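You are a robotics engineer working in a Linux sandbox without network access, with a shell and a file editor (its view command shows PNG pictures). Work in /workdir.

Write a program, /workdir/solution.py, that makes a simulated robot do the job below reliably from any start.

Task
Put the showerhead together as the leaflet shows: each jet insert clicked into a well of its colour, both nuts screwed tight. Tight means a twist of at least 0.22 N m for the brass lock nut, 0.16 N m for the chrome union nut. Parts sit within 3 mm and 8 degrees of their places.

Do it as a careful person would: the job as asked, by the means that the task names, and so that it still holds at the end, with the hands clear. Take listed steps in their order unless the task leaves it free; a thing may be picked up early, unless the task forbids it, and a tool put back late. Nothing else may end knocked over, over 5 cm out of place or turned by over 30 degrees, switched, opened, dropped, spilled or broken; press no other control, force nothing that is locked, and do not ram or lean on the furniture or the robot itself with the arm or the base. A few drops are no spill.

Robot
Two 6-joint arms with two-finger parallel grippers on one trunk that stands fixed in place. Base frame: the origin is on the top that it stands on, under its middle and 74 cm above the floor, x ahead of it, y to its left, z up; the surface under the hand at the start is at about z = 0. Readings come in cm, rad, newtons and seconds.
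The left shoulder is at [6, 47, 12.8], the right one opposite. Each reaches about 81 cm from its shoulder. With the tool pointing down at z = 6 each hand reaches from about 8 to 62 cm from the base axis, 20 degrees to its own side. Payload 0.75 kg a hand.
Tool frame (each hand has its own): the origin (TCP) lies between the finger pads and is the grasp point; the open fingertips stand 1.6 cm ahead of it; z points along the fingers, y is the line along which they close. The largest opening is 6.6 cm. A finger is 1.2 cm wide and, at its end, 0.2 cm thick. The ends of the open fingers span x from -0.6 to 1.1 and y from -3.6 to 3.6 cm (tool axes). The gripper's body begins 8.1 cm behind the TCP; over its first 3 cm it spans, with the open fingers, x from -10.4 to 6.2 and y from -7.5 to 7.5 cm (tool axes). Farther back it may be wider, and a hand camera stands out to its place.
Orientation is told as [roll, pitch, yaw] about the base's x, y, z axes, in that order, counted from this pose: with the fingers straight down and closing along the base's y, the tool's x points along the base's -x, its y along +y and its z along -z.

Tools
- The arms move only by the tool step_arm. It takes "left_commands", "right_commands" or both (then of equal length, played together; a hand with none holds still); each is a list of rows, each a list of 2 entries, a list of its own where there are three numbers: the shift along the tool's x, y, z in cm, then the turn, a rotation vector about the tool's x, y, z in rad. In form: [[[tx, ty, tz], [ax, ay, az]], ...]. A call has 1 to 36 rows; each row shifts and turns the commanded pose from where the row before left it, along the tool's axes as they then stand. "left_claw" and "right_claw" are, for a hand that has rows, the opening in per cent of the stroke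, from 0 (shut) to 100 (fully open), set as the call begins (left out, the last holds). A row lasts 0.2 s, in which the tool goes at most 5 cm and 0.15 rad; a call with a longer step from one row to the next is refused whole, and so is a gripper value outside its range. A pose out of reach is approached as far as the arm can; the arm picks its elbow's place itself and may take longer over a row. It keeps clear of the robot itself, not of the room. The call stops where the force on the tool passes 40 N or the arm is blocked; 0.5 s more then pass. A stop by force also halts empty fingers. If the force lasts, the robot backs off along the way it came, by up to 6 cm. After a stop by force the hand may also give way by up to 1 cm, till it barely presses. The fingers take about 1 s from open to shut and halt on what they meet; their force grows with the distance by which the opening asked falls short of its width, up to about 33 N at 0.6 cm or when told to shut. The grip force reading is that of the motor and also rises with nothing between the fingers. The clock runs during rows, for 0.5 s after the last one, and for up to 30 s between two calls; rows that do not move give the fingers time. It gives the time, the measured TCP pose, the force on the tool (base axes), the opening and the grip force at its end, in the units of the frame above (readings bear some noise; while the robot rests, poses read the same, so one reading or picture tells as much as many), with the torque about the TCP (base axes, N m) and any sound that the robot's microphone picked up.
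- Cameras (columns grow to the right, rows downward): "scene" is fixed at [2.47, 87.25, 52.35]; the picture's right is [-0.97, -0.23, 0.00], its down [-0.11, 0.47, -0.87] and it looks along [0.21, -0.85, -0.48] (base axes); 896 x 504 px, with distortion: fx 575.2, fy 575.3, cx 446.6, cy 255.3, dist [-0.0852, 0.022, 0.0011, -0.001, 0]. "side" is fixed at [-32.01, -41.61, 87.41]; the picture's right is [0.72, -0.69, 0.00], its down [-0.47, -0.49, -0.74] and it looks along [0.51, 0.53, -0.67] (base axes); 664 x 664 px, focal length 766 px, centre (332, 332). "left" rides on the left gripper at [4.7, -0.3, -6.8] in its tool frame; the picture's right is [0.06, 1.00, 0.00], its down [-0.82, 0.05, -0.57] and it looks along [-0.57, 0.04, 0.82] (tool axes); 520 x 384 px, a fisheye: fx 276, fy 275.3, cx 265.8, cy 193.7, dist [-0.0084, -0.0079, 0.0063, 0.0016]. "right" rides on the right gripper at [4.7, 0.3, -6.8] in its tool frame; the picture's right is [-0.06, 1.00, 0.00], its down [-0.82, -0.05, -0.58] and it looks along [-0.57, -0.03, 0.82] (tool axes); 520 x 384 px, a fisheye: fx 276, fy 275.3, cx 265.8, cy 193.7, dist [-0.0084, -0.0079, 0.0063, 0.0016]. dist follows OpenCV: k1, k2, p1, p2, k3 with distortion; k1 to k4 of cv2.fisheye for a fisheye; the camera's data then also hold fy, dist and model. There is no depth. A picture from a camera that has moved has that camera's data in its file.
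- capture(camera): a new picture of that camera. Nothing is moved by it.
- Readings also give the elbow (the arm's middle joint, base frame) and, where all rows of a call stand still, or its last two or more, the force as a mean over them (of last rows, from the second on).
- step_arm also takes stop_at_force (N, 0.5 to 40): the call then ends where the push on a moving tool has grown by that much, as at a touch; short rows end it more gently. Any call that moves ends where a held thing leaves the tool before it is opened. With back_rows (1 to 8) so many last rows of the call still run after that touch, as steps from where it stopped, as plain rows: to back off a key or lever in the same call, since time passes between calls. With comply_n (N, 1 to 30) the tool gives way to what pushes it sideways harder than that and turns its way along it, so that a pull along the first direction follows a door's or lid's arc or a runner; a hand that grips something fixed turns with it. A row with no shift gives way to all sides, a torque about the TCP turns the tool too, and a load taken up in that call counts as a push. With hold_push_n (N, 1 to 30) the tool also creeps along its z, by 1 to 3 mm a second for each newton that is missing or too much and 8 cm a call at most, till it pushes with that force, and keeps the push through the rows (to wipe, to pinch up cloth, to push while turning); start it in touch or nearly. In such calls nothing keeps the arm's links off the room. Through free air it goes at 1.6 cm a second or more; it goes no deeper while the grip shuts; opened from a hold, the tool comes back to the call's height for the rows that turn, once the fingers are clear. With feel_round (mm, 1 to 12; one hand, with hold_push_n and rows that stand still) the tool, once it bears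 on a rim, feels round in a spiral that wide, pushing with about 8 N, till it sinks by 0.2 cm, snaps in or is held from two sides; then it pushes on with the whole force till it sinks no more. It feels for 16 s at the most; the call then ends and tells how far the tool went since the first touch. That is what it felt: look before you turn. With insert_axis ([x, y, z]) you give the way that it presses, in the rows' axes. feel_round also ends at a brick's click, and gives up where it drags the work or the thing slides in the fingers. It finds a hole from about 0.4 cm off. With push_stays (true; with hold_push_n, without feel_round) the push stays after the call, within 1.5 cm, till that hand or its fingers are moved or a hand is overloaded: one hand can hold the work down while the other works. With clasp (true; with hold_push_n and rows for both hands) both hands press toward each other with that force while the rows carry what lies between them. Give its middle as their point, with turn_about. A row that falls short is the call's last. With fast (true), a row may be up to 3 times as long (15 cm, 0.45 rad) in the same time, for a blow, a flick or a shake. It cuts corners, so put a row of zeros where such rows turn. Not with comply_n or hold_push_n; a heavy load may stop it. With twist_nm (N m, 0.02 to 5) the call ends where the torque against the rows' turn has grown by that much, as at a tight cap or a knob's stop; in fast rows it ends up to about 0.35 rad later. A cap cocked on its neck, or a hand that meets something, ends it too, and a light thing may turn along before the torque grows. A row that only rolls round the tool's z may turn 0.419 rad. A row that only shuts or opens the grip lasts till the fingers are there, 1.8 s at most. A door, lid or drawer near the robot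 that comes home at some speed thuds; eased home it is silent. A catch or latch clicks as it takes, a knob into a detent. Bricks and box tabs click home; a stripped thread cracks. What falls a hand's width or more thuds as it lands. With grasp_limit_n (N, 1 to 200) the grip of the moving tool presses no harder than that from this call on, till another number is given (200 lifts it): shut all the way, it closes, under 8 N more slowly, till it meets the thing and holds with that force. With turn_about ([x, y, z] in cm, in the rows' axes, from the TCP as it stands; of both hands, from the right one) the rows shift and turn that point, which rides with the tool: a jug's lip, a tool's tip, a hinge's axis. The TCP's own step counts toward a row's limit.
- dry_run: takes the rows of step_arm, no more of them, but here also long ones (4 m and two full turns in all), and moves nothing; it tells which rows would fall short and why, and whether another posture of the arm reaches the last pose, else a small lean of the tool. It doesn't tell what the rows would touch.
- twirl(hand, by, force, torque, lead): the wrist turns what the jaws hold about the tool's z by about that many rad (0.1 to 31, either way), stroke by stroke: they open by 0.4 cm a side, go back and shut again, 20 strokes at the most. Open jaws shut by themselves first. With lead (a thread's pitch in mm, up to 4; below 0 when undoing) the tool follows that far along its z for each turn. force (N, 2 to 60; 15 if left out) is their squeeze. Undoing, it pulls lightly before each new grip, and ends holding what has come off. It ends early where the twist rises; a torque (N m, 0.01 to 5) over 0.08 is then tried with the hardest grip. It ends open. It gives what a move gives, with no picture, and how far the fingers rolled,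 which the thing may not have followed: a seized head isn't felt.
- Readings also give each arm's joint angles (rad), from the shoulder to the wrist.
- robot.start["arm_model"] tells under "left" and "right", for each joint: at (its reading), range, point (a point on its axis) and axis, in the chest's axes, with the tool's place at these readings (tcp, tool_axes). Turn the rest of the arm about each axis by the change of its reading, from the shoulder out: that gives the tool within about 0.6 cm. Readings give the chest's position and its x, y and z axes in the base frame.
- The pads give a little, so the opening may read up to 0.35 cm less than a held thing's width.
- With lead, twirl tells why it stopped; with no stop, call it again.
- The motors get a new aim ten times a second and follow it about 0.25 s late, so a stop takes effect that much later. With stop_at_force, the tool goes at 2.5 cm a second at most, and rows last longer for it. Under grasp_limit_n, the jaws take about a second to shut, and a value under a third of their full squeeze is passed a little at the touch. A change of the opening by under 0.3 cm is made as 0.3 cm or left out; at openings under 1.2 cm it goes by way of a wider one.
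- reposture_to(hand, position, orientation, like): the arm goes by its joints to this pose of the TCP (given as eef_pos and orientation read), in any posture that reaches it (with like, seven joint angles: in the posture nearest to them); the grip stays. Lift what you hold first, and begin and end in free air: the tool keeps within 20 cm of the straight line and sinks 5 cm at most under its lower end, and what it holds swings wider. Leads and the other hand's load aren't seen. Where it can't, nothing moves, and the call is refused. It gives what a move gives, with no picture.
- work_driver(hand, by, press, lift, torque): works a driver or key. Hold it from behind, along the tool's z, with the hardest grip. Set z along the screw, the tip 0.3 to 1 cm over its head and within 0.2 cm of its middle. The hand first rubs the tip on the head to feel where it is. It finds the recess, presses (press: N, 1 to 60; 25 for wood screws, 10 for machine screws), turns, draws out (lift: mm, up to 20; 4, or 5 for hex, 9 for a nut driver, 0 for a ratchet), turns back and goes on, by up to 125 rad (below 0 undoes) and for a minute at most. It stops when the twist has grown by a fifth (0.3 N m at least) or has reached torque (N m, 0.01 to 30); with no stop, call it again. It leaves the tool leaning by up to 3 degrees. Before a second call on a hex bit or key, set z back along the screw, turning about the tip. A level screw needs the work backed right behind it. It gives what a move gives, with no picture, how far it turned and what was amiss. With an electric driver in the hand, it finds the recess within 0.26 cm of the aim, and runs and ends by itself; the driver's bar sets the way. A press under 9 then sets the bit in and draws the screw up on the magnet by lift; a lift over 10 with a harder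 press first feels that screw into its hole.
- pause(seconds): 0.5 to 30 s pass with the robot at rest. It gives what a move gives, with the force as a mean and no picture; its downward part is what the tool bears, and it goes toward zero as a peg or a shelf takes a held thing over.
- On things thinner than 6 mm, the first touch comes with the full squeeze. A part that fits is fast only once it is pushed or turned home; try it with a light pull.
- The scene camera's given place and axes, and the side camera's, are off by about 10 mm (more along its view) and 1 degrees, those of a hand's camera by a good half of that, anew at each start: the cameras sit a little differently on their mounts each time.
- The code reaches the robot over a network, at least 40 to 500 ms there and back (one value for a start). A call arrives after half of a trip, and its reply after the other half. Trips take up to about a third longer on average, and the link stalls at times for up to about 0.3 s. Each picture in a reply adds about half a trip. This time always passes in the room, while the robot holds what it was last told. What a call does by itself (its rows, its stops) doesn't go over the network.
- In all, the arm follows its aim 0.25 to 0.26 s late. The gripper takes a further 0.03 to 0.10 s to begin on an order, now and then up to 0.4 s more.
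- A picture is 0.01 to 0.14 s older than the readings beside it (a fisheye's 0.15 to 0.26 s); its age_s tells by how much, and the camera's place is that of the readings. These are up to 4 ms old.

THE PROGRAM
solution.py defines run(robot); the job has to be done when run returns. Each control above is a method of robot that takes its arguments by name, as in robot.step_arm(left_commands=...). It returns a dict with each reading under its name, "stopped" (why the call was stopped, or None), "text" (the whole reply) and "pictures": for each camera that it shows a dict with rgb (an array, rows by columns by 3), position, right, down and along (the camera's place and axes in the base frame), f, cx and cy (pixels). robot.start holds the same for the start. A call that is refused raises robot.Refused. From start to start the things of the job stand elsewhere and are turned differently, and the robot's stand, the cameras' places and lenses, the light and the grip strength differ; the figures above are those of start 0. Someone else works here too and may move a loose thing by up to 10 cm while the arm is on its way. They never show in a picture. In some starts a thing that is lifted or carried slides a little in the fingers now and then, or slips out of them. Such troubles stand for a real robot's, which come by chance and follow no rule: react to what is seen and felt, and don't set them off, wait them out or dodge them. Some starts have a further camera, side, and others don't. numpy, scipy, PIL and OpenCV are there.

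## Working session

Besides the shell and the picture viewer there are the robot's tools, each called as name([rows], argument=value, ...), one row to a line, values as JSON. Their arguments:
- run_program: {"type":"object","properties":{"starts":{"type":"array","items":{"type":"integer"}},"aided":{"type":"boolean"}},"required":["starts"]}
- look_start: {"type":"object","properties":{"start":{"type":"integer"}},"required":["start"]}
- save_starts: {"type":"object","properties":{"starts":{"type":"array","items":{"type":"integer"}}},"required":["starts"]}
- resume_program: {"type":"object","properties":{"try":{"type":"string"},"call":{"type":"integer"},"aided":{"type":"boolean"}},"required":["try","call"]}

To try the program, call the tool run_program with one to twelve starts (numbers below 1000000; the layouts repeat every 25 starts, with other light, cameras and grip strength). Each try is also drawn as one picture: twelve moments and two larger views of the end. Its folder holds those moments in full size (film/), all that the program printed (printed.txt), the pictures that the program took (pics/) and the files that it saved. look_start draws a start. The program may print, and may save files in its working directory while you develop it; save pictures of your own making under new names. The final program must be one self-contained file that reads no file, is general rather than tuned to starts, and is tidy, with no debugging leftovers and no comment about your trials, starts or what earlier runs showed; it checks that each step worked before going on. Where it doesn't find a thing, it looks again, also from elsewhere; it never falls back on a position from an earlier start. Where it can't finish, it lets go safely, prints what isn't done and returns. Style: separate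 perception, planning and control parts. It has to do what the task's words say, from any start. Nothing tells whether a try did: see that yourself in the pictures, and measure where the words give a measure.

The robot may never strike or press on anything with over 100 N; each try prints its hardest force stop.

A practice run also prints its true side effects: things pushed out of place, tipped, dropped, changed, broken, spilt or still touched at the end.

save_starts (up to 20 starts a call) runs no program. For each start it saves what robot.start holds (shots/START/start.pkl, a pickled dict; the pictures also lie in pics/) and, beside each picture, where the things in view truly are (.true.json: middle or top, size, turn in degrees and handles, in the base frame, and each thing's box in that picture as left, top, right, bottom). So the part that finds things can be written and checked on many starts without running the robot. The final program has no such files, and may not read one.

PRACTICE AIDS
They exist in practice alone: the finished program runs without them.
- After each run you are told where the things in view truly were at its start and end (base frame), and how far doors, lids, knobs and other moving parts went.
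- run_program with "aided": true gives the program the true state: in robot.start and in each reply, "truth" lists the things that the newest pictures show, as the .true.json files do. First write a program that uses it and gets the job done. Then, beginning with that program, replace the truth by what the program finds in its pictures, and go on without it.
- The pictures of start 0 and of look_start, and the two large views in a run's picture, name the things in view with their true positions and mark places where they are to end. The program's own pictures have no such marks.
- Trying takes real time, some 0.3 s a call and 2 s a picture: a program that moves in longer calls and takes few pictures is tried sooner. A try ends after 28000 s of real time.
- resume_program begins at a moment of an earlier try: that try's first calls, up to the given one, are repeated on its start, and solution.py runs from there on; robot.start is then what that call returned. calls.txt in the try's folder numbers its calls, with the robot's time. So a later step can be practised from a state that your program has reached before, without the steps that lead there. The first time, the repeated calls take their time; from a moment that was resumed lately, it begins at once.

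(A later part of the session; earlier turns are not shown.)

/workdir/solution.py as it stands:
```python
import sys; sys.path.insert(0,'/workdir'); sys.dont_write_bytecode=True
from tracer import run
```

View /workdir/runs/034_start269/film.png

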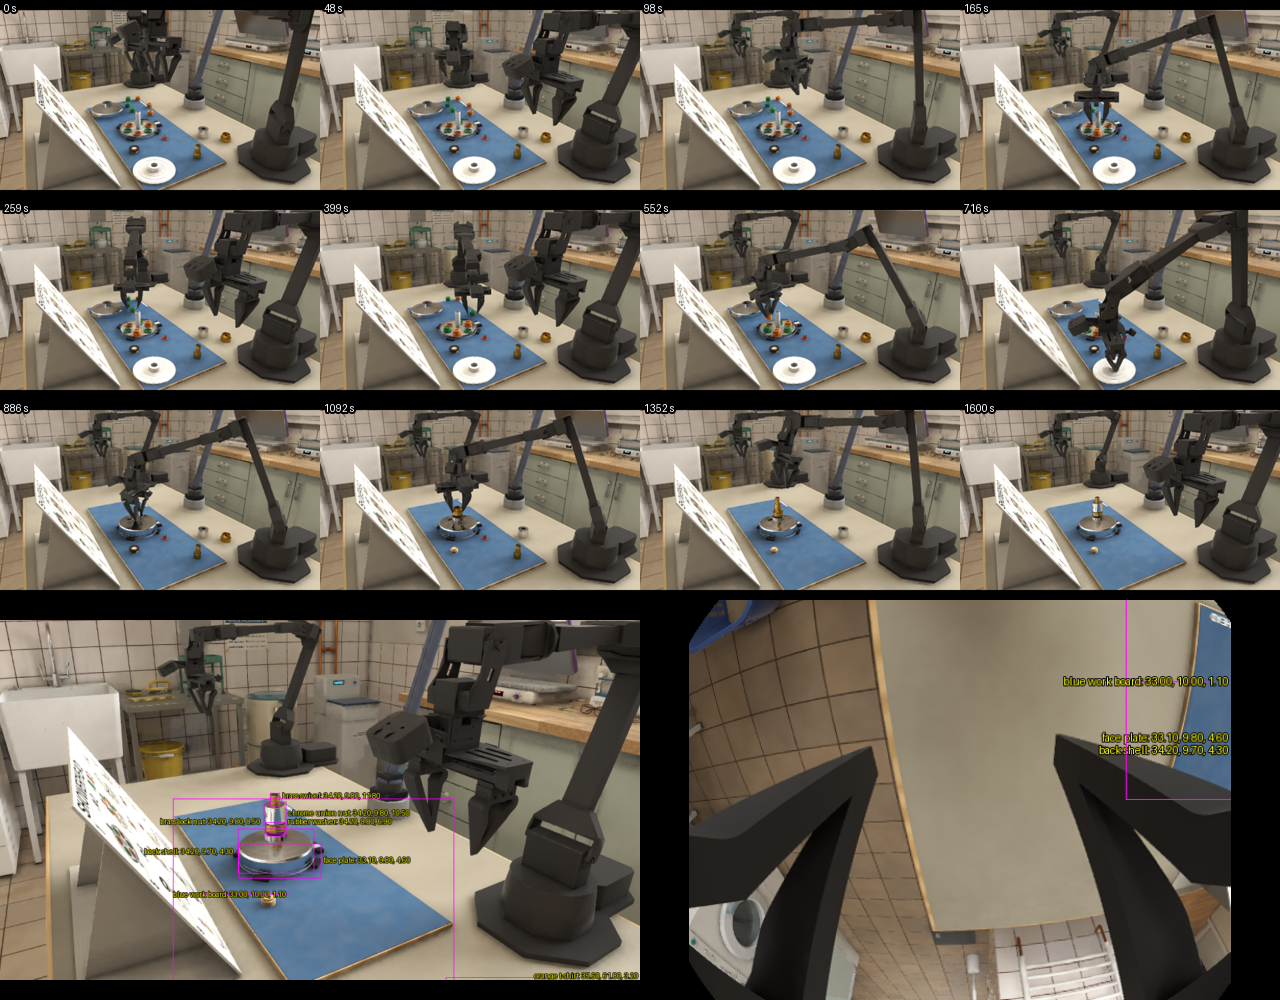

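```bash
cd /workdir && cat build.py && wc -l src/* && awk 'length>120{print FILENAME": "FNR": "length}' src/* && python3 -m pyflakes --version; python3 -m pycodestyle --version; python3 -m pylint --version
```

```text
import glob,sys
s='\n\n'.join(open(f).read().rstrip('\n')+'\n' for f in sorted(glob.glob('/workdir/src/*.py')))
open('/workdir/sol.py','w').write(s)
if 'final' in sys.argv: open('/workdir/solution.py','w').write(s)
print(len(s.splitlines()),'lines')
    61 src/00_head.py
   190 src/10_geometry.py
   185 src/20_pictures.py
   223 src/30_kit.py
   119 src/40_shapes.py
   342 src/45_parts.py
    90 src/47_stack.py
   135 src/50_space.py
   263 src/55_grasps.py
   192 src/60_arm.py
   222 src/70_handling.py
   212 src/75_assembly.py
    32 src/80_job.py
  2266 total
src/30_kit.py: 138: 122
src/30_kit.py: 201: 121
src/40_shapes.py: 19: 121
src/45_parts.py: 40: 127
src/45_parts.py: 79: 121
src/45_parts.py: 168: 124
src/45_parts.py: 214: 126
src/45_parts.py: 263: 122
src/47_stack.py: 40: 121
src/47_stack.py: 47: 125
src/47_stack.py: 75: 121
src/47_stack.py: 89: 123
src/50_space.py: 22: 121
src/50_space.py: 69: 122
src/55_grasps.py: 69: 124
src/55_grasps.py: 130: 123
src/55_grasps.py: 149: 122
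src/55_grasps.py: 155: 132
src/55_grasps.py: 179: 126
src/60_arm.py: 127: 121
src/60_arm.py: 184: 133
src/60_arm.py: 187: 123
src/60_arm.py: 190: 126
src/70_handling.py: 93: 122
src/75_assembly.py: 10: 138
src/75_assembly.py: 65: 121
python3.13: No module named pyflakes
python3.13: No module named pycodestyle
python3.13: No module named pylint
```

```bash
cd /workdir && cat src/00_head* src/10_geometry* src/20_pictures* src/30_kit*
```

```text
"""Puts the showerhead together as its leaflet shows. Lengths are in cm, in the robot's base frame."""

import contextlib
import functools
import itertools
from collections import namedtuple

import cv2
import numpy as np
from scipy.optimize import least_squares
from scipy.spatial.transform import Rotation

# =============================================================================
# What is known beforehand: the robot's build and the kit's sizes
# =============================================================================

CAMERA_SEAT = {"left": ((4.71, -0.28, -6.82), (-28.07, -26.43, 83.63)),
               "right": ((4.71, 0.28, -6.82), (-26.86, -28.52, 90.20))}
WRIST_TO_TCP = 20.0
WRIST_REACH = 60.0
FULL_OPENING = 6.6
FINGERTIP = np.array([0.33, 0.0, 1.6])
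# Cuts through a finger: z, least and most x, and how far its two faces lie outside the opening.
FINGER = np.array([[1.6, -0.16, 0.82, 0.0, 0.2], [-1.0, -1.12, 1.38, 0.25, 1.23], [-2.0, -1.47, 1.65, 0.355, 1.7],
                   [-3.9, -2.6, 2.1, 0.45, 2.6], [-4.9, -3.3, 2.9, 0.5, 2.9], [-6.0, -3.2, 2.8, 0.5, 2.9],
                   [-8.0, -2.7, 2.3, 0.5, 2.9]])
# The hand's rail, its two cameras and its wrist, as spans along the tool's x, y and z.
HAND_BOXES = (((-3.8, 2.2), (-7.6, 7.6), (-11.0, -7.8)), ((3.3, 6.3), (-1.8, 1.8), (-9.3, -6.9)),
              ((-10.4, -4.0), (-2.5, 2.5), (-14.5, -10.0)), ((-3.0, 3.0), (-3.0, 3.0), (-21.0, -11.5)))
# The trunk as pillars (x, y, radius, top), and an arm's base as (radius, top).
ROBOT_PILLARS = ((0.0, 0.0, 5.0, 5.5), (0.0, 0.0, 4.0, 10.5), (-2.0, 0.0, 3.5, 60.0))
ARM_BASE = ((11.0, 2.5), (7.5, 16.0))

# The kit's frame has its origin on the table under the face plate's stem, x away from the plate's tab.
BOARD_MIDDLE = np.array([-1.2, 0.0])
BOARD_HALF = np.array([13.5, 31.0])
BOARD_TOP = 0.9
BOARD_MARGIN = 0.29
PLATE_RADIUS = 6.7
WELL_CIRCLE = 4.3
WELL_RADIUS = 1.54
WELL_TOP = 1.97
WELL_FLOOR = 1.4
STEM_TOP = 8.3
PEG = (7.3, 12.5)
PEG_TOP = 1.8
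# The plate's stem, the plate in its holder and the plate's tab, as pillars.
KIT_PILLARS = np.array([(0.0, 0.0, 0.9, STEM_TOP), (0.0, 0.0, 8.4, 2.1), (-8.0, 0.0, 1.6, 2.3)])
# Parts lie within this span of x and y. The leaflet leans back behind it, and other things may lie beside it.
WORK_AREA = np.array([[-36.0, 14.5], [-43.0, 43.0]])
LEAFLET_FOOT = 14.5
LEAFLET_LEAN = 0.5
CLUTTER_HEIGHT = 7.5


class Trouble(Exception):
    """A step could not be done."""


class Blocked(Trouble):
    """An arm did not get where it was to go."""
# =============================================================================
# Geometry and kinematics
# =============================================================================

UP = np.array([0.0, 0.0, 1.0])
FINGERS_DOWN = np.diag([-1.0, 1.0, -1.0])


def first(choices):
    """The first of the choices that is not None."""
    return next((choice for choice in choices if choice is not None), None)


def unit(v):
    v = np.asarray(v, float)
    return v / (np.linalg.norm(v, axis=-1, keepdims=True) + 1e-12)


def cross(a, b):
    a, b = np.asarray(a, float), np.asarray(b, float)
    return a[..., [1, 2, 0]] * b[..., [2, 0, 1]] - a[..., [2, 0, 1]] * b[..., [1, 2, 0]]


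def rotation(vector):
    return cv2.Rodrigues(np.array(vector, float))[0]


def rotation_vector(matrix):
    return Rotation.from_matrix(matrix).as_rotvec()


def angle_between(a, b):
    """In degrees."""
    return float(np.degrees(np.arctan2(np.linalg.norm(cross(a, b)), np.dot(a, b))))


def turn_onto(a, b):
    """The smallest rotation that takes direction a to direction b."""
    axis = cross(a, b)
    if np.linalg.norm(axis) < 1e-9:
        axis = cross(a, [0.8, 0.6, 0.0] if abs(a[2]) > 0.5 else UP)
    return rotation(unit(axis) * np.radians(angle_between(a, b)))


def heading(yaw):
    return np.array([np.cos(yaw), np.sin(yaw), 0.0])


def bearing(vector):
    return float(np.arctan2(vector[1], vector[0]))


def flat_distance(a, b):
    return float(np.hypot(a[0] - b[0], a[1] - b[1]))


def frame(position=(0.0, 0.0, 0.0), axes=None):
    pose = np.eye(4)
    pose[:3, 3] = position
    if axes is not None:
        pose[:3, :3] = axes
    return pose


def inverse(pose):
    return frame(-pose[:3, :3].T @ pose[:3, 3], pose[:3, :3].T)


def apply(pose, points):
    return np.asarray(points, float) @ pose[:3, :3].T + pose[:3, 3]


def nudged(pose, step):
    """The pose shifted by step[:3] and turned about its own origin by step[3:], in outer axes."""
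    return frame(pose[:3, 3] + step[:3], rotation(step[3:]) @ pose[:3, :3])


def shifted(pose, shift):
    return frame(pose[:3, 3] + shift, pose[:3, :3])


def difference(pose, reference):
    """The step that nudges reference into pose."""
    return np.r_[pose[:3, 3] - reference[:3, 3], rotation_vector(pose[:3, :3] @ reference[:3, :3].T)]


def tool_axes(yaw, pitch=0.0, roll=0.0):
    """Fingers down, camera looking along yaw; pitch leans the camera's view towards the vertical."""
    return Rotation.from_euler("ZYX", [yaw, pitch, roll]).as_matrix() @ FINGERS_DOWN


def squared_up(matrix):
    u, _, v = np.linalg.svd(matrix)
    return u @ v


class ArmModel:
    """An arm's kinematics, with the errors that lie between its readings and where it truly is.

    The errors are six joint offsets, the sag of three joints under the arm's weight and the
    camera's seat on the hand, each in units of its expected spread.
    """

    SPREAD = np.r_[[0.03, 0.015, 0.015, 0.05, 0.03, 0.02], [0.002, 0.004, 0.005], [0.5] * 3, [0.01] * 3]

    def __init__(self, start, side):
        data = start["arm_model"][side]
        self.used = [i for i, axis in enumerate(data["axis"]) if np.any(axis)]
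        chest = frame(start["chest position"], squared_up(np.array(start["chest axes"]).T))
        self.home = np.array(data["at"])[self.used]
        self.limits = np.array(data["range"])[self.used]
        self.points = apply(chest, np.array(data["point"])[self.used])
        self.axes = unit(np.array(data["axis"])[self.used] @ chest[:3, :3].T)
        self.home_tool = chest @ frame(data["tcp"], squared_up(np.array(data["tool_axes"]).T))
        self.shoulder = self.points[1]
        self.given_seat = frame(CAMERA_SEAT[side][0], rotation(np.radians(CAMERA_SEAT[side][1])))
        self.errors = np.zeros(len(self.SPREAD))

    def chain(self, joints):
        """The tool's pose, and a point on each joint's axis and its direction."""
        turn, shift = np.eye(3), np.zeros(3)
        points, axes = np.empty((6, 3)), np.empty((6, 3))
        for i, (point, axis) in enumerate(zip(self.points, self.axes)):
            points[i], axes[i] = turn @ point + shift, turn @ axis
            turn = turn @ rotation(axis * (joints[i] - self.home[i]))
            shift = points[i] - turn @ point
        return frame(shift, turn) @ self.home_tool, points, axes

    def jacobian(self, joints, point=None):
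        tool, points, axes = self.chain(joints)
        return np.hstack([cross(axes, (tool[:3, 3] if point is None else point) - points), axes]).T

    def joints_at(self, pose, seed):
        """Joint angles that give this pose in the error-free model, or None."""
        joints = np.array(seed, float)
        for _ in range(25):
            tool, points, axes = self.chain(joints)
            miss = difference(pose, tool)
            if np.abs(miss[:3]).max() < 1e-3 and np.abs(miss[3:]).max() < 1e-4:
                return joints
            jacobian = np.hstack([cross(axes, tool[:3, 3] - points), axes]).T
            step = np.linalg.lstsq(jacobian, miss, rcond=1e-7)[0]
            joints += step * min(1.0, 0.5 / np.abs(step).max())
        return None

    def joint_errors(self, joints):
        errors = self.errors * self.SPREAD
        tool, points, axes = self.chain(joints)
        masses = np.array([points[1] + points[2], points[2] + points[4], points[4] + tool[:3, 3]]) / 2
        result = errors[:6].copy()
        for k, joint in enumerate((1, 2, 4)):
            moment = cross((masses[k:] - points[joint]).sum(0), -0.075 * UP) @ axes[joint]
            result[joint] += errors[6 + k] * moment
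        return result

    def seat(self):
        return nudged(self.given_seat, (self.errors * self.SPREAD)[9:])

    def tool(self, readings):
        return self.chain(readings + self.joint_errors(readings))[0]

    def camera(self, readings):
        return self.tool(readings) @ self.seat()

    def readings_for(self, pose, seed=None, slack=False):
        """The joint readings at which the tool truly has this pose, or None where it is out of reach.

        Plans keep a margin to the arm's limits, which is left as slack for corrections.
        """
        wrist = pose[:3, 3] - WRIST_TO_TCP * pose[:3, 2]
        if np.linalg.norm(wrist - self.shoulder) > WRIST_REACH - (0.0 if slack else 0.6):
            return None
        joints = self.joints_at(pose, self.rough_joints(pose) if seed is None else seed)
        if joints is None:
            return None
        readings = joints - self.joint_errors(joints - self.joint_errors(joints))
        margin = min((readings - self.limits[:, 0]).min(), (self.limits[:, 1] - readings).min(),
                     readings[4] - 0.12)
        return readings if margin > (0.04 if slack else 0.12) else None

    def rough_joints(self, pose):
        """A posture near the pose, with the elbow up and the forearm not rolled over."""
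        wrist = pose[:3, 3] - WRIST_TO_TCP * pose[:3, 2]
        swing = bearing(wrist - self.shoulder) - bearing(self.points[4] - self.shoulder)
        joints = np.array([self.home[0] + swing * self.axes[0, 2], 0.0, 1.6, 0.0, 1.5, 0.0])
        joints[0] = (joints[0] + np.pi) % (2 * np.pi) - np.pi
        tool, _, axes = self.chain(joints)
        aligned = turn_onto(pose[:3, 2], tool[:3, 2]) @ pose[:3, :3]
        joints[5] = rotation_vector(aligned @ tool[:3, :3].T) @ axes[5]
        return joints
# =============================================================================
# Perception: pictures, and fitting outlines to them
# =============================================================================

# Mixes of red, green and blue that are higher on a paint than on what lies around it.
CONTRAST = {"green": (-0.5, 1.0, -0.5), "orange": (0.7, -0.1, -0.6), "red": (0.8, -0.6, -0.2),
            "brass": (0.55, 0.25, -0.8), "blue": (-0.8, 0.0, 0.8), "dark": (-0.2, -0.2, -0.2),
            "white": (0.3, 0.2, 0.1), "metal": (0.0, 0.0, 0.0)}
# Hue range in degrees and least saturation.
COLOURS = {"green": (95, 170, 0.27), "orange": (14, 33, 0.47), "red": (-20, 14, 0.42),
           "brass": (27, 75, 0.45), "blue": (190, 235, 0.2)}
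FINGER_COLOUR = np.array([1.01, 1.0, 0.97])

Outline = namedtuple("Outline", "points tangents outwards contrasts")
Fit = namedtuple("Fit", "pose information matched share")


def colour_cast(rgb, fingers):
    """How light and camera tint a picture, told by the grey fingers. Dark as they are, they show it overly much."""
    grey = np.median(cv2.blur(rgb, (3, 3))[cv2.erode(fingers, np.ones((21, 21))) > 0], axis=0) / FINGER_COLOUR
    return (grey / grey[1]) ** 0.8


def balanced(rgb, cast):
    """A picture without its colour cast. An overexposed channel counts as bright as the brightest."""
    even = rgb / cast
    return even + np.clip((rgb - 240) / 12, 0, 1) * (even.max(-1, keepdims=True) - even)


class View:
    """A picture from a hand's fisheye camera, with where that camera truly was."""

    def __init__(self, picture, model, joints, opening, cast=None):
        rgb = np.asarray(picture["rgb"], np.float32)
        self.size = np.array(rgb.shape[1::-1])
        self.focal = np.array([picture["f"], picture["fy"]])
        self.centre = np.array([picture["cx"], picture["cy"]])
        self.distortion = np.r_[np.asarray(picture["dist"], float)[::-1], 1.0]
        axes = squared_up(np.array([picture["right"], picture["down"], picture["along"]]).T)
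        self.model, self.opening = model, opening
        read_tool = frame(picture["position"], axes) @ inverse(model.given_seat)
        self.readings = first([model.joints_at(read_tool, joints), joints])
        self.relocate()
        self.cast = colour_cast(rgb, self.fingers) if cast is None else cast
        self.rgb = cv2.GaussianBlur(balanced(rgb, self.cast).astype(np.float32), (0, 0), 0.7)
        hsv = cv2.cvtColor(cv2.GaussianBlur(self.rgb, (0, 0), 0.6) / 255, cv2.COLOR_RGB2HSV)
        self.hue, self.saturation, self.value = (hsv[..., 0] + 60) % 360 - 60, hsv[..., 1], hsv[..., 2]

    def relocate(self):
        """Takes up the arm's latest calibration, and marks the pixels that show neither fingers nor dark corners."""
        self.tool = self.model.tool(self.readings)
        self.pose = self.tool @ self.model.seat()
        self.eye = self.pose[:3, 3]
        self.fingers, lit = np.zeros((2, *self.size[::-1]), np.uint8)
        cv2.circle(lit, tuple(int(c) for c in self.centre), int(1.02 * self.focal[0]), 1, -1)
        for finger in finger_corners(self.opening):
            for piece in zip(finger, finger[1:]):
                fill_hull(self.fingers, self.project(apply(self.tool, np.vstack(piece))))
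        self.clear = cv2.erode(lit * (1 - self.fingers), np.ones((7, 7)), borderValue=0)

    def project(self, points):
        local = (np.asarray(points, float) - self.eye) @ self.pose[:3, :3]
        off_axis = np.hypot(local[..., 0], local[..., 1]) + 1e-12
        angle = np.minimum(np.arctan2(off_axis, local[..., 2]), 1.5)
        scale = angle * np.polyval(self.distortion, angle ** 2) / off_axis
        return local[..., :2] * scale[..., None] * self.focal + self.centre

    def rays(self, pixels):
        flat = (np.asarray(pixels, float) - self.centre) / self.focal
        bent = angle = np.linalg.norm(flat, axis=-1) + 1e-12
        for _ in range(3):
            angle = bent / np.polyval(self.distortion, angle ** 2)
        local = np.concatenate([flat * (np.sin(angle) / bent)[..., None], np.cos(angle)[..., None]], -1)
        return local @ self.pose[:3, :3].T

    def on_level(self, pixels, height):
        """Where the rays through these pixels meet a level plane."""
        rays = self.rays(pixels)
        return self.eye + rays * ((height - self.eye[2]) / np.minimum(rays[..., 2], -0.02))[..., None]

    @staticmethod
    def sample(image, pixels):
        """The image at pixels given as a table of rows by columns by 2."""
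        return cv2.remap(image, np.asarray(pixels, np.float32), None, cv2.INTER_LINEAR)

    def shows(self, points):
        """Which points are in the picture and not behind a finger."""
        index = np.clip(np.rint(self.project(points)).astype(int), 0, self.size - 1)
        local = apply(inverse(self.tool), points)
        between_fingers = (np.abs(local[..., 1]) < self.opening / 2 + 0.03) & (np.abs(local[..., 2]) < 2.5)
        return (self.clear[index[..., 1], index[..., 0]] > 0) | (between_fingers & (np.abs(local[..., 0]) < 3))

    def mask(self, colour):
< truncated lines 345-363 >
... profile[:, 2:]
        strength = np.where(contrasts.any(1)[:, None], np.einsum("nsc,nc->ns", fall, contrasts),
                            0.35 * np.linalg.norm(fall, axis=2))
        nearness = 1.0 - 0.5 * (steps[2:-2] / (reach + 0.5)) ** 2
        peaks = (strength[:, 1:-1] >= strength[:, :-2]) & (strength[:, 1:-1] > strength[:, 2:])
        best = (strength[:, 1:-1] * nearness * peaks).argmax(1)
        rows = np.arange(len(pixels))
        before, peak, after = (strength[rows, best + k] for k in range(3))
        offsets = steps[best + 2] + 0.25 * (before - after) / np.minimum(before - 2 * peak + after, -1e-6)
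        return np.where(peaks[rows, best], offsets, 0.0), np.where(peaks[rows, best], peak, 0.0)


def circle(count):
    angles = (np.arange(count) + 0.5) * 2 * np.pi / count
    return np.c_[np.cos(angles), np.sin(angles), np.zeros(count)]


def fill_hull(image, pixels):
    cv2.fillConvexPoly(image, cv2.convexHull(np.rint(pixels).astype(np.int32)), 1)


def finger_corners(opening):
    """The corners of each cut through each finger, in the tool's frame."""
    cuts = np.array([[[x, opening / 2 + y, z] for x in (back, front) for y in (inner, outer)]
                     for z, back, front, inner, outer in FINGER])
    return cuts, cuts * [1, -1, 1]


def seen_part(view, pose, outline):
    """An outline given in a thing's own frame, placed at its pose and cut down to what the view shows."""
    points = apply(pose, outline.points)
    seen = view.shows(points)
    return Outline(points[seen], outline.tangents[seen] @ pose[:3, :3].T, outline.outwards[seen] @ pose[:3, :3].T,
                   outline.contrasts[seen])


def joined(outlines):
    return Outline(*map(np.vstack, zip(*outlines)))


def edge_equations(view, outline, origin, reach):
    """Offsets from an outline to the picture's edges, their strengths, and their slopes by a nudge about origin."""
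    if len(outline.points) == 0:
        return np.zeros((0, 8))
    pixels, normals = view.normals(outline)
    slopes = np.array([((view.project(outline.points + 1e-3 * axis) - pixels) * normals).sum(1) / 1e-3
                       for axis in np.eye(3)]).T
    return np.c_[np.transpose(view.snap(pixels, normals, outline.contrasts, reach)),
                 slopes, cross(outline.points - origin, slopes)]


def align(views, outline_at, pose, reaches, doubts=None):
    """Moves a thing's pose until its outline lies on the edges in the views.

    outline_at(view, pose) gives the outline. doubts(pose) gives what speaks against a pose
    beforehand, as numbers in units of their spread. reaches are the search widths in pixels.
    """
    damping = np.diag([0.3] * 3 + [10.0] * 3)
    for reach in reaches:
        table = np.vstack([edge_equations(view, outline_at(view, pose), pose[:3, 3], reach) for view in views])
        offsets, strengths, slopes = table[:, 0], table[:, 1], table[:, 2:]
        known, pull = damping, np.zeros(6)
        if doubts is not None:
            doubt = doubts(pose)
            change = np.array([(doubts(nudged(pose, 1e-4 * step)) - doubt) / 1e-4 for step in np.eye(6)]).T
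            known, pull = damping + change.T @ change, -change.T @ doubt
        step, spread = np.zeros(6), max(0.5, reach / 3)
        for _ in range(4):
            weights = np.clip((strengths - 1.5) / 4.0, 0, 1) / (spread ** 2 + (offsets - slopes @ step) ** 2) / 3
            information = slopes.T @ (weights[:, None] * slopes) + known
            step = np.linalg.solve(information, slopes.T @ (weights * offsets) + pull)
        pose = nudged(pose, step)
    matched = int(((strengths > 2.5) & (np.abs(offsets - slopes @ step) < 1.0)).sum())
    return Fit(pose, information, matched, matched / max(len(offsets), 1))
# =============================================================================
# Perception: the board with the face plate, and the arms' calibration on it
# =============================================================================

class Kit:
    """The work board and the face plate in its holder."""

    def __init__(self, place, colours):
        self.place = np.array(place, float)
        self.colours = list(colours)

    @property
    def pose(self):
        return frame(self.place[:3], rotation(UP * self.place[3]))

    @staticmethod
    def well_layout(height):
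        return np.array([WELL_CIRCLE * heading(k * np.pi / 3) + height * UP for k in range(6)])

    def wells(self, height=WELL_FLOOR):
        return apply(self.pose, self.well_layout(height))

    def stem(self, height=STEM_TOP):
        return apply(self.pose, height * UP)

    def peg(self):
        return apply(self.pose, (*PEG, PEG_TOP))

    def pillars(self):
        return np.c_[apply(self.pose, KIT_PILLARS[:, :3] * [1, 1, 0])[:, :2], KIT_PILLARS[:, 2:] + [0.0, self.place[2]]]

    def off_board(self, points):
        """How far points lie outside the board's outline; below zero inside it."""
        return (np.abs(apply(inverse(self.pose), points)[..., :2] - BOARD_MIDDLE) - BOARD_HALF).max(-1)

    def ground(self, points, margin=0.0):
        """The height of the board or the table under these points, with the board taken wider by a margin."""
        return self.place[2] + np.where(self.off_board(points) < margin, BOARD_TOP, 0.0)

    def wells_outline(self, view, pose, wells=range(6)):
        """The outline of these wells and of the stem's top."""
        eye, ring, lines = apply(inverse(pose), view.eye), circle(28), []
        for well, colour in ((self.well_layout(0.0)[k], self.colours[k]) for k in wells):
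            far_side = ring @ (well - eye * [1, 1, 0]) > -WELL_RADIUS
            heights = np.where(far_side, WELL_TOP, WELL_FLOOR + 0.2)
            lines.append((well + WELL_RADIUS * ring + heights[:, None] * UP, ring, colour))
            lines.append((well + 1.03 * ring + WELL_FLOOR * UP, ring, "dark"))
        lines.append((0.53 * ring + STEM_TOP * UP, ring, "dark"))
        return seen_part(view, pose, level_outline(lines))

    def whole_outline(self, view, pose):
        half, lines = BOARD_HALF - BOARD_MARGIN, []
        for outward in ([1, 0], [-1, 0], [0, 1], [0, -1]):
            spots = BOARD_MIDDLE + half * outward + np.linspace(-0.97, 0.97, 50)[:, None] * np.abs(outward[::-1]) * half
            lines.append((np.c_[spots, np.full(50, BOARD_TOP)], np.tile([*outward, 0.0], (50, 1)), "blue"))
        return joined([self.wells_outline(view, pose), seen_part(view, pose, level_outline(lines))])

    def sight(self, view, guess):
        """The kit's pose as a view shows it, or None."""
        fit = align([view], self.wells_outline, guess, (4, 5, 3), lambda pose: difference(pose, guess)[3:] / 0.03)
        if fit.matched < 100:
            return None
        fit = align([view], self.whole_outline, fit.pose, (10, 6, 3, 2))
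        return fit if fit.share > 0.55 else None


def level_outline(lines):
    """An outline from level lines, each given as points, outward directions and the paint inside."""
    outwards = np.vstack([line[1] for line in lines])
    return Outline(np.vstack([line[0] for line in lines]), cross(UP, outwards), outwards,
                   np.vstack([np.tile(CONTRAST[line[2]], (len(line[0]), 1)) for line in lines]))


def fingers_outline(view, tool):
    """The edges of the open fingers that stand out against what lies behind them."""
    lines = []
    for cuts, side in zip(finger_corners(view.opening), (1, -1)):
        for start, end, count, outward in ((cuts[1, 3], cuts[0, 3], 20, (1, 0.3 * side, 0.5)),
                                           (cuts[0, 2], cuts[0, 0], 8, (0, -side, 0.2)),
                                           (cuts[0, 0], cuts[2, 0], 20, (-0.3, -side, 0))):
            lines.append([np.linspace(start, end, count + 4)[2:-2]]
                         + [np.tile(row, (count, 1)) for row in (end - start, outward, CONTRAST["dark"])])
    points, tangents, outwards, contrasts = map(np.vstack, zip(*lines))
    return Outline(apply(tool, points), tangents @ tool[:3, :3].T, outwards @ tool[:3, :3].T, contrasts)


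def sight_fingers(view):
    """The tool's pose as its own camera shows it, or None."""
    outline = fingers_outline(view, view.tool)
    shifts = np.stack(np.meshgrid(*[np.arange(-1.5, 1.51, 0.15)] * 3), -1).reshape(-1, 1, 3)
    pixels, normals = view.project(outline.points + shifts), view.normals(outline)[1]
    brightness = np.log(view.value + 0.03)
    rises = view.sample(brightness, pixels + 4 * normals) - view.sample(brightness, pixels - 4 * normals)
    guess = shifted(view.tool, shifts[np.clip(rises, -0.6, 0.6).mean(1).argmax(), 0])
    fit = align([view], fingers_outline, guess, (5, 4, 3, 2), lambda pose: difference(pose, guess)[3:] / 0.01)
    return fit if fit.share > 0.6 else None


def find_wells(view):
    """Six wells in a ring, as (middle, bearing of the first, {index: (pixel, colour)}); or None."""
    pitch, span = 0.2, np.arange(-36.0, 36.0, 0.2)
    origin = view.on_level([view.centre[0], 0.5 * view.centre[1]], WELL_TOP - 0.2)
    grid = origin + np.stack([*np.meshgrid(span, span), np.zeros((len(span), len(span)))], -1)
    pixels = view.project(grid)
    radius = np.hypot(*np.meshgrid(np.arange(-11, 12), np.arange(-11, 12))) * pitch
    ring, rest = (radius > 1.1) & (radius < 1.65), (radius < 0.8) | ((radius > 2.0) & (radius < 2.3))
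    kernel = (ring / ring.sum() - rest / rest.sum()).astype(np.float32)
    spots = []
    for colour in ("green", "orange"):
        low, high, _ = COLOURS[colour]
        paint = (view.hue > low) & (view.hue < high + 8) & (view.saturation > (0.2 if colour == "green" else 0.36))
        answer = cv2.filter2D(view.sample((paint * view.clear).astype(np.float32), pixels), -1, kernel)
        for row, column in np.argwhere((answer > 0.25) & (answer == cv2.dilate(answer, np.ones((15, 15))))):
            spots.append((complex(*grid[row, column, :2]), pixels[row, column], colour, answer[row, column]))
    spots = sorted(spots, key=lambda spot: -spot[3])[:24]
    places, sixth = np.array([spot[0] for spot in spots]), np.exp(1j * np.pi / 3 * np.arange(6))
    best, best_score = None, 0.0
    for one, other in itertools.permutations(places, 2):
        if abs(abs(other - one) - WELL_CIRCLE) > 0.8:
            continue
        middle = one + (other - one) * sixth[1]
        misses = np.abs(middle + (one - middle) * sixth[:, None] - places)
        found = {k: spots[miss.argmin()] for k, miss in enumerate(misses) if miss.min() < 1.0}
        score = sum(spot[3] for spot in found.values())
        if len(found) >= 5 and score > best_score:
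            best_score = score
            best = (np.array([middle.real, middle.imag]), float(np.angle(one - middle)),
                    {k: spot[1:3] for k, spot in found.items()})
    return best


def pose_from_wells(view, guess, wells):
    """The kit's pose that fits the wells' pixels, near a guess."""
    points = Kit.well_layout(WELL_TOP - 0.2)[list(wells)]
    pixels = np.array([pixel for pixel, _ in wells.values()])

    def misses(step):
        return np.r_[(view.project(apply(nudged(guess, step), points)) - pixels).ravel(), step / ([3.0] * 3 + [0.05] * 3)]

    return nudged(guess, least_squares(misses, np.zeros(6), loss="soft_l1", x_scale=[1, 1, 1, 0.05, 0.05, 0.05]).x)


def renumbered(wells, by):
    return {(index - by) % 6: well for index, well in wells.items()}


def find_kit(view):
    """The kit from a picture that shows all six wells, turned so that its board covers what is blue; or None."""
    ring = find_wells(view)
    if ring is None or len(ring[2]) < 6:
        return None
    middle, yaw, wells = ring
    blue = view.mask("blue").astype(np.float32)
    ground = np.stack(np.meshgrid(np.arange(-36.0, 36.5), np.arange(-36.0, 36.5), [BOARD_TOP]), -1)[:, :, 0]
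    board = (np.abs(ground[..., :2] - BOARD_MIDDLE) < BOARD_HALF).all(-1)
    choices = []
    for k in range(6):
        turned = renumbered(wells, k)
        kit = Kit([*middle, 0.0, yaw + k * np.pi / 3], [turned[i][1] for i in range(6)])
        fit = kit.sight(view, pose_from_wells(view, kit.pose, turned))
        if fit is not None:
            points = apply(fit.pose, ground)
            seen = view.shows(points) & (np.linalg.norm(ground, axis=-1) > 9.0)
            choices.append((np.mean((view.sample(blue, view.project(points)) > 0.5)[seen] == board[seen]), k, kit))
    agreement, _, kit = max(choices, default=(0.0, 0, None))
    return kit if agreement > 0.7 else None


class Sighting:
    """A fitted pose as it lay before the camera, and how sure each of its six numbers is."""

    def __init__(self, view, fit, floor):
        self.model, self.readings, self.camera, self.pose = view.model, view.readings, view.pose, fit.pose
        self.whiten = np.linalg.inv(np.linalg.cholesky(np.linalg.inv(fit.information) + np.diag(floor) ** 2))

    def misses(self, in_camera):
        return self.whiten @ difference(self.camera @ in_camera, self.pose)


class Calibration:
    """Finds the arms' errors and the kit's place from what the hand cameras show of the kit and the fingers."""

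    def __init__(self):
        self.kit = None
        self.of_kit, self.of_fingers = [], []

    def add_fingers(self, view):
        fit = sight_fingers(view)
        if fit is not None:
            self.of_fingers.append(Sighting(view, fit, [0.03] * 3 + [0.02] * 3))
            self.solve()
            view.relocate()
        return fit is not None

    def add_kit(self, view):
        self.kit = self.kit or find_kit(view)
        if self.kit is None:
            return False
        guess, ring = self.kit.pose, find_wells(view)
        if ring is not None:
            guess = pose_from_wells(view, guess, renumbered(ring[2], round((self.kit.place[3] - ring[1]) / (np.pi / 3))))
        fit = self.kit.sight(view, guess)
        if fit is not None:
            self.of_kit.append(Sighting(view, fit, [0.025] * 3 + [0.0015] * 3))
            self.solve()
            view.relocate()
        return fit is not None

    def solve(self):
        models = list(dict.fromkeys(sighting.model for sighting in self.of_kit + self.of_fingers))
        kit, count = self.kit or Kit(np.zeros(4), []), len(ArmModel.SPREAD)

        def misses(values):
            kit.place = values[:4].copy()
            for k, model in enumerate(models):
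                model.errors = values[4 + k * count:][:count].copy()
            return np.concatenate([s.misses(inverse(s.model.camera(s.readings)) @ kit.pose) for s in self.of_kit]
                                  + [s.misses(inverse(s.model.seat())) for s in self.of_fingers]
                                  + [values[4:], [values[2] / 0.1], (values[:4] - start[:4]) / 100])

        start = np.concatenate([kit.place] + [model.errors for model in models])
        values = least_squares(misses, start, loss="soft_l1", f_scale=3.0, x_scale="jac", max_nfev=12).x
        self.misses = misses(values)[:6 * len(self.of_kit + self.of_fingers)]
```

```bash
cd /workdir && sed -n 88,115p src/20_pictures.py; cat src/40_shapes*; cat src/47_stack*
```

```text
        index = np.clip(np.rint(self.project(points)).astype(int), 0, self.size - 1)
        local = apply(inverse(self.tool), points)
        between_fingers = (np.abs(local[..., 1]) < self.opening / 2 + 0.03) & (np.abs(local[..., 2]) < 2.5)
        return (self.clear[index[..., 1], index[..., 0]] > 0) | (between_fingers & (np.abs(local[..., 0]) < 3))

    def mask(self, colour):
        low, high, saturation = COLOURS[colour]
        return (self.hue > low) & (self.hue < high) & (self.saturation > saturation) & (self.value > 0.08)

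    def normals(self, outline):
        """An outline's pixels, and its outward normals in the picture."""
        pixels = self.project(outline.points)
        along = unit(self.project(outline.points + 0.01 * outline.tangents) - pixels)
        normals = np.c_[along[:, 1], -along[:, 0]]
        side = ((self.project(outline.points + 0.01 * outline.outwards) - pixels) * normals).sum(1)
        return pixels, normals * np.where(side < 0, -1.0, 1.0)[:, None]

    def snap(self, pixels, normals, contrasts, reach):
        """For each pixel, the offset along its normal to the best edge within reach, and that edge's strength.

        An edge is a fall of the given colour mix; with a mix of zero, any change of colour.
        """
        steps = np.arange(-reach - 1.0, reach + 1.01, 0.5)
        profile = self.sample(self.rgb, pixels[:, None] + steps[None, :, None] * normals[:, None])
        fall = profile[:, :-2] - profile[:, 2:]
        strength = np.where(contrasts.any(1)[:, None], np.einsum("nsc,nc->ns", fall, contrasts),
                            0.35 * np.linalg.norm(fall, axis=2))
        nearness = 1.0 - 0.5 * (steps[2:-2] / (reach + 0.5)) ** 2
# =============================================================================
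# Perception: the parts' shapes
# =============================================================================

class Shape:
    """A turned part. Its frame has the origin in the middle of its foot and z along its axis.

    The profile runs from the top down round the outside, as (radius, height, paint of the next stretch).
    The tilts, in degrees, are those at which the part may come to rest: standing, leaning, lying or upside down.
    """

    def __init__(self, name, colour, tilts, profile):
        self.name, self.colour, self.tilts = name, colour, tilts
        self.corners = np.array([corner[:2] for corner in profile], float)
        self.paints = np.array([corner[2] for corner in profile[:-1]] + [""])
        self.contrasts = np.array([CONTRAST[paint] for paint in self.paints[:-1]] + [(0.0, 0.0, 0.0)])
        self.radius, self.height = self.corners.max(0)
        self.foot_radius = self.corners[self.corners[:, 1] == 0, 0].max()
        self.surface = np.vstack([radius * circle(int(8 + 5 * radius)) + height * UP for radius, height in self.corners])

    def cast(self, eye, rays):
        """Which stretch of the profile each ray meets first (-1 for none), and how far from the eye."""
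        (r0, z0), (dr, dz) = self.corners[:-1].T, np.diff(self.corners, axis=0).T
        dz = np.where(np.abs(dz) < 1e-3, 1e-3, dz)
        rise = rays[:, 2:] + 1e-9
        slope = rays[:, :2, None] / rise[:, None]
        start, change = eye[:2, None] + slope * (z0 - eye[2]), slope * dz
        a = (change ** 2).sum(1) - dr ** 2 + 1e-12
        b = (start * change).sum(1) - r0 * dr
        root = b ** 2 - a * ((start ** 2).sum(1) - r0 ** 2)
        shares = (-b + np.array([-1, 1])[:, None, None] * np.sqrt(np.maximum(root, 0))) / a
        distances = (z0 + shares * dz - eye[2]) / rise
        distances = np.where((root >= 0) & (shares >= 0) & (shares <= 1) & (distances > 0), distances, np.inf).min(0)
        nearest = distances.min(1)
        return np.where(np.isfinite(nearest), distances.argmin(1), -1), nearest

    def lines(self, eye):
        """Points and tangents on the rims and on the flanks' contours; and which lie on a sharp rim."""
        points, tangents, sharp = [], [], []
        stretches = np.diff(self.corners, axis=0)
        for k, (radius, height) in enumerate(self.corners):
            if radius > 0:
                ring = circle(int(np.clip(32 * radius, 12, 90)))
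                points.append(radius * ring + height * UP)
                tangents.append(cross(UP, ring))
                bend = unit(stretches[k - 1]) @ unit(stretches[k % len(stretches)])
                sharp.append(np.full(len(ring), bend < 0.5))
        for (radius, height), (dr, dz) in zip(self.corners, stretches):
            cosine = (radius + dr / min(dz, -1e-6) * (eye[2] - height)) / (np.hypot(*eye[:2]) + 1e-9)
            if dz < -0.25 and abs(cosine) < 0.97:
                count = int(-5 * dz) + 1
                for side in (1, -1):
                    outward = heading(bearing(eye) + side * np.arccos(cosine))
                    shares = (np.arange(count)[:, None] + 0.5) / count
                    points.append((radius + shares * dr) * outward + (height + shares * dz) * UP)
                    tangents.append(np.tile(dr * outward + dz * UP, (count, 1)))
                    sharp.append(np.zeros(count, bool))
        return np.vstack(points), unit(np.vstack(tangents)), np.concatenate(sharp)

    def outline(self, view, pose):
        """The edges that a view shows of the part at this pose."""
        eye = apply(inverse(pose), view.eye)
        points, tangents, sharp = self.lines(eye)
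        distances = np.linalg.norm(points - eye, axis=1)
        outwards = unit(cross(points - eye, tangents))
        (inside, near), (outside, far), (before, _), (beyond, _) = (
            self.cast(eye, unit(points - eye + pixels / view.focal[0] * distances[:, None] * outwards))
            for pixels in (-0.05, 0.05, -1.2, 1.2))
        contrasts = self.contrasts[before] - self.contrasts[beyond]
        on_top = np.abs(np.minimum(near, far) - distances) < 0.2
        steps = np.abs(np.minimum(near, 1e3) - np.minimum(far, 1e3)) > 0.4
        painted = (self.contrasts[inside] != self.contrasts[outside]).any(1)
        keep = on_top & (steps | painted | (sharp & (inside != outside) & (before >= 0) & (beyond >= 0)))
        return seen_part(view, pose, Outline(points[keep], tangents[keep], outwards[keep], contrasts[keep]))

    def lowest(self, pose):
        """The height of the part's lowest point."""
        upright = pose[2, 2]
        return pose[2, 3] + (self.corners @ [-np.sqrt(max(1 - upright ** 2, 0.0) + 1e-6), upright]).min()

    def pillars(self, pose):
        """Pillars (x, y, radius, top) that together enclose the part."""
        radii, heights = np.maximum(self.corners[:-1], self.corners[1:]).T
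        middles = apply(pose, heights[:, None] * UP)
        return np.c_[middles[:, :2], radii, middles[:, 2] + radii * np.hypot(*pose[:2, 2])]

    def middle(self, pose):
        return apply(pose, self.height / 2 * UP)


def insert_shape(colour):
    return Shape(colour + " jet insert", colour, (0, 30, 90, 180), [
        (0, 1.9, "dark"), (0.28, 1.9, colour), (0.46, 1.9, "dark"), (0.79, 1.9, colour), (1.13, 1.9, colour),
        (1.2, 1.83, colour), (1.2, 0.12, colour), (1.08, 0, colour), (0, 0)])


INSERTS = {colour: insert_shape(colour) for colour in ("green", "orange")}
DISC = Shape("spreader disc", "white", (0, 7), [
    (0.95, 0.2, "metal"), (0.95, 1.8, "white"), (1.69, 1.8, "white"), (1.69, 0.41, "white"), (5.98, 0.41, "white"),
    (5.98, 0, "white"), (1.1, 0, "metal"), (0.95, 0.2)])
SHELL = Shape("back shell", "metal", (0, 5), [
    (0.95, 3.55, "metal"), (0.95, 4.7, "metal"), (2.02, 4.7, "metal"), (2.02, 3.55, "metal"), (6.7, 2.3, "metal"),
    (6.95, 1.9, "metal"), (6.95, 0, "metal"), (6.7, 0, "metal"), (6.6, 2.1, "metal"), (0.95, 3.55)])
WASHER = Shape("rubber washer", "dark", (0, 15), [
    (0.92, 0.3, "dark"), (0.92, 0.53, "dark"), (1.58, 0.53, "dark"), (1.66, 0.45, "dark"), (1.66, 0.08, "dark"),
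    (1.58, 0, "dark"), (1.0, 0, "dark"), (0.92, 0.3)])
LOCK_NUT = Shape("brass lock nut", "brass", (0, 20, 105, 180), [
    (0, 2.06, "dark"), (0.48, 2.06, "brass"), (1.29, 2.06, "brass"), (1.29, 2.6, "brass"), (1.47, 2.6, "brass"),
    (1.47, 1.38, "brass"), (1.86, 1.38, "brass"), (1.86, 0, "brass"), (0.85, 0, "dark"), (0, 0)])
STRAINER = Shape("red strainer", "red", (0, 35, 115, 180), [
    (0, 1.38, "metal"), (0.47, 1.38, "metal"), (0.65, 1.2, "metal"), (0.65, 0.25, "red"), (1.0, 0.25, "red"),
    (1.15, 0.1, "red"), (1.15, 0, "red"), (0, 0)])
SWIVEL = Shape("brass swivel", "brass", (0, 20, 98), [
    (0, 4.4, "dark"), (0.5, 4.4, "brass"), (0.68, 4.4, "brass"), (0.79, 4.29, "brass"), (0.79, 2.0, "brass"),
    (1.04, 2.0, "brass"), (1.17, 1.55, "brass"), (1.11, 0, "brass"), (0.81, 0, "dark"), (0, 0)])
UNION_NUT = Shape("chrome union nut", "metal", (0, 20, 90, 180), [
    (0, 3.2, "dark"), (0.88, 3.2, "metal"), (1.87, 3.2, "metal"), (1.88, 0, "metal"), (1.55, 0, "dark"), (0, 0)])
# In the leaflet's order.
PARTS_LIST = [*INSERTS.values()] * 3 + [DISC, SHELL, WASHER, LOCK_NUT, STRAINER, SWIVEL, UNION_NUT]
# =============================================================================
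# Perception: the face plate and what is mounted on it
# =============================================================================

# Heights of a part's foot: where it first meets what guides it, where it comes to rest, and where it ends up.
Seat = namedtuple("Seat", "entry rest home")
SEATS = {**{shape: Seat(WELL_TOP, 1.55, 1.45) for shape in INSERTS.values()},
         DISC: Seat(STEM_TOP, 3.37, 3.37), SHELL: Seat(4.75, 2.0, 2.0), WASHER: Seat(STEM_TOP, 6.7, 6.7),
         LOCK_NUT: Seat(STEM_TOP, 7.5, 7.2), STRAINER: Seat(9.8, 9.3, 9.3), SWIVEL: Seat(10.7, 9.55, 9.55),
         UNION_NUT: Seat(13.95, 9.35, 8.9)}


class Stack:
    """The face plate, which has some play in its holder, and the parts on it by their places in its frame."""

    def __init__(self, kit):
        self.kit, self.pose, self.parts, self.empty_wells = kit, kit.pose, [], list(range(6))

    def free_well(self, shape):
        return next((k for k in self.empty_wells if shape is INSERTS[self.kit.colours[k]]), None)

    def place(self, shape):
        """Where the next part of this shape is to end up, in the plate's frame."""
        well, height = self.free_well(shape), SEATS[shape].home
        return height * UP if well is None else Kit.well_layout(height)[well]

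    def target(self, shape, height):
        """The pose of the next part of this shape when its foot is at this height over its place."""
        return frame(apply(self.pose, [*self.place(shape)[:2], height]))

    def add(self, shape):
        self.parts.append((shape, self.place(shape)))
        self.empty_wells = [k for k in self.empty_wells if k != self.free_well(shape)]

    @staticmethod
    def bare_outline(shape, view, pose):
        """A mounted part's outline, without what is sunk into a well or into the lock nut."""
        outline = shape.outline(view, pose)
        x, y, z = apply(inverse(pose), outline.points).T
        bare = np.hypot(x, y) < 0.8 if shape is STRAINER else z > (0.7 if shape in (*INSERTS.values(), SWIVEL) else -1.0)
        return Outline(*(column[bare] for column in outline))

    def outline(self, view, pose):
        """What shows best where the plate is: its wells and inserts, later its stem's top, last the lock nut."""
        shapes = [shape for shape, _ in self.parts]
        guides = [LOCK_NUT] if LOCK_NUT in shapes else [] if DISC in shapes else INSERTS.values()
        return joined([self.bare_outline(shape, view, pose @ frame(place)) for shape, place in self.parts if shape in guides]
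                      + [self.kit.wells_outline(view, pose, self.empty_wells)] * (LOCK_NUT not in shapes))

    def measure(self, views):
        """Takes up where the views show the plate; tells whether they do show it."""
        def doubts(pose):
            return difference(pose, self.kit.pose) / [0.5, 0.5, 0.05, 0.002, 0.002, 0.05]

        fit = max((align(views, self.outline, guess, (8, 5, 3, 2), doubts) for guess in (self.pose, self.kit.pose)),
                  key=lambda fit: fit.share)
        if fit.share > 0.45:
            self.pose = fit.pose
        return fit.share > 0.45

    def sight(self, views, shape, height):
        """The fit of the next part of this shape, near its place and at about this height."""
        target = self.target(shape, height)
        fits = [align(views, functools.partial(self.bare_outline, shape), shifted(target, rise * UP), (6, 4, 3, 2),
                      lambda pose: np.r_[(pose[:2, 3] - target[:2, 3]) / 0.3, pose[:2, 2] / 0.1])
                for rise in (0.0, 0.45, -0.45, 0.9)]
        return max(fits, key=lambda fit: fit.share - 0.05 * abs(fit.pose[2, 3] - target[2, 3]))

    def seats(self, shape, pose, height):
        """Whether the next part of this shape has gone onto its place down to this height, when it has this pose."""
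        x, y, z = apply(inverse(self.target(shape, 0.0)), pose[:3, 3])
        return np.hypot(x, y) < 0.5 and SEATS[shape].home - 0.3 < z < height + 0.3 and tilt_of(pose) < 7.0

    def find(self, views, shape, height):
        """The fit of the next part of this shape, seated down to this height or else astray; None if it is not there."""
        fit, insert = self.sight(views, shape, SEATS[shape].home), shape in INSERTS.values()
        if fit.share > (0.4 if insert or shape is SHELL else 0.52) and self.seats(shape, fit.pose, height):
            return fit
        fit = self.sight_astray(views, shape)
        return fit if fit.share > (0.55 if insert else 0.42) else None

    def sight_astray(self, views, shape):
        """The fit of the next part of this shape where it may sit crooked or too high over its place."""
        seat, fits = SEATS[shape], []
        leans = [np.zeros(3)] + [tilt * heading(k * np.pi / 3) for tilt in (0.35, 0.75) for k in range(6)]
        for lean, height in itertools.product(leans, (seat.rest + 0.3, seat.entry - 0.5, seat.entry)):
            middle = shape.middle(self.target(shape, height)) + 0.45 * cross(lean, UP)
            guess = frame(middle - rotation(lean) @ UP * shape.height / 2, rotation(lean))
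            fits.append(align(views, shape.outline, guess, (8, 5, 3, 2), lambda pose: (shape.middle(pose) - middle) / 0.5))
        return max(fits, key=lambda fit: fit.share)
```

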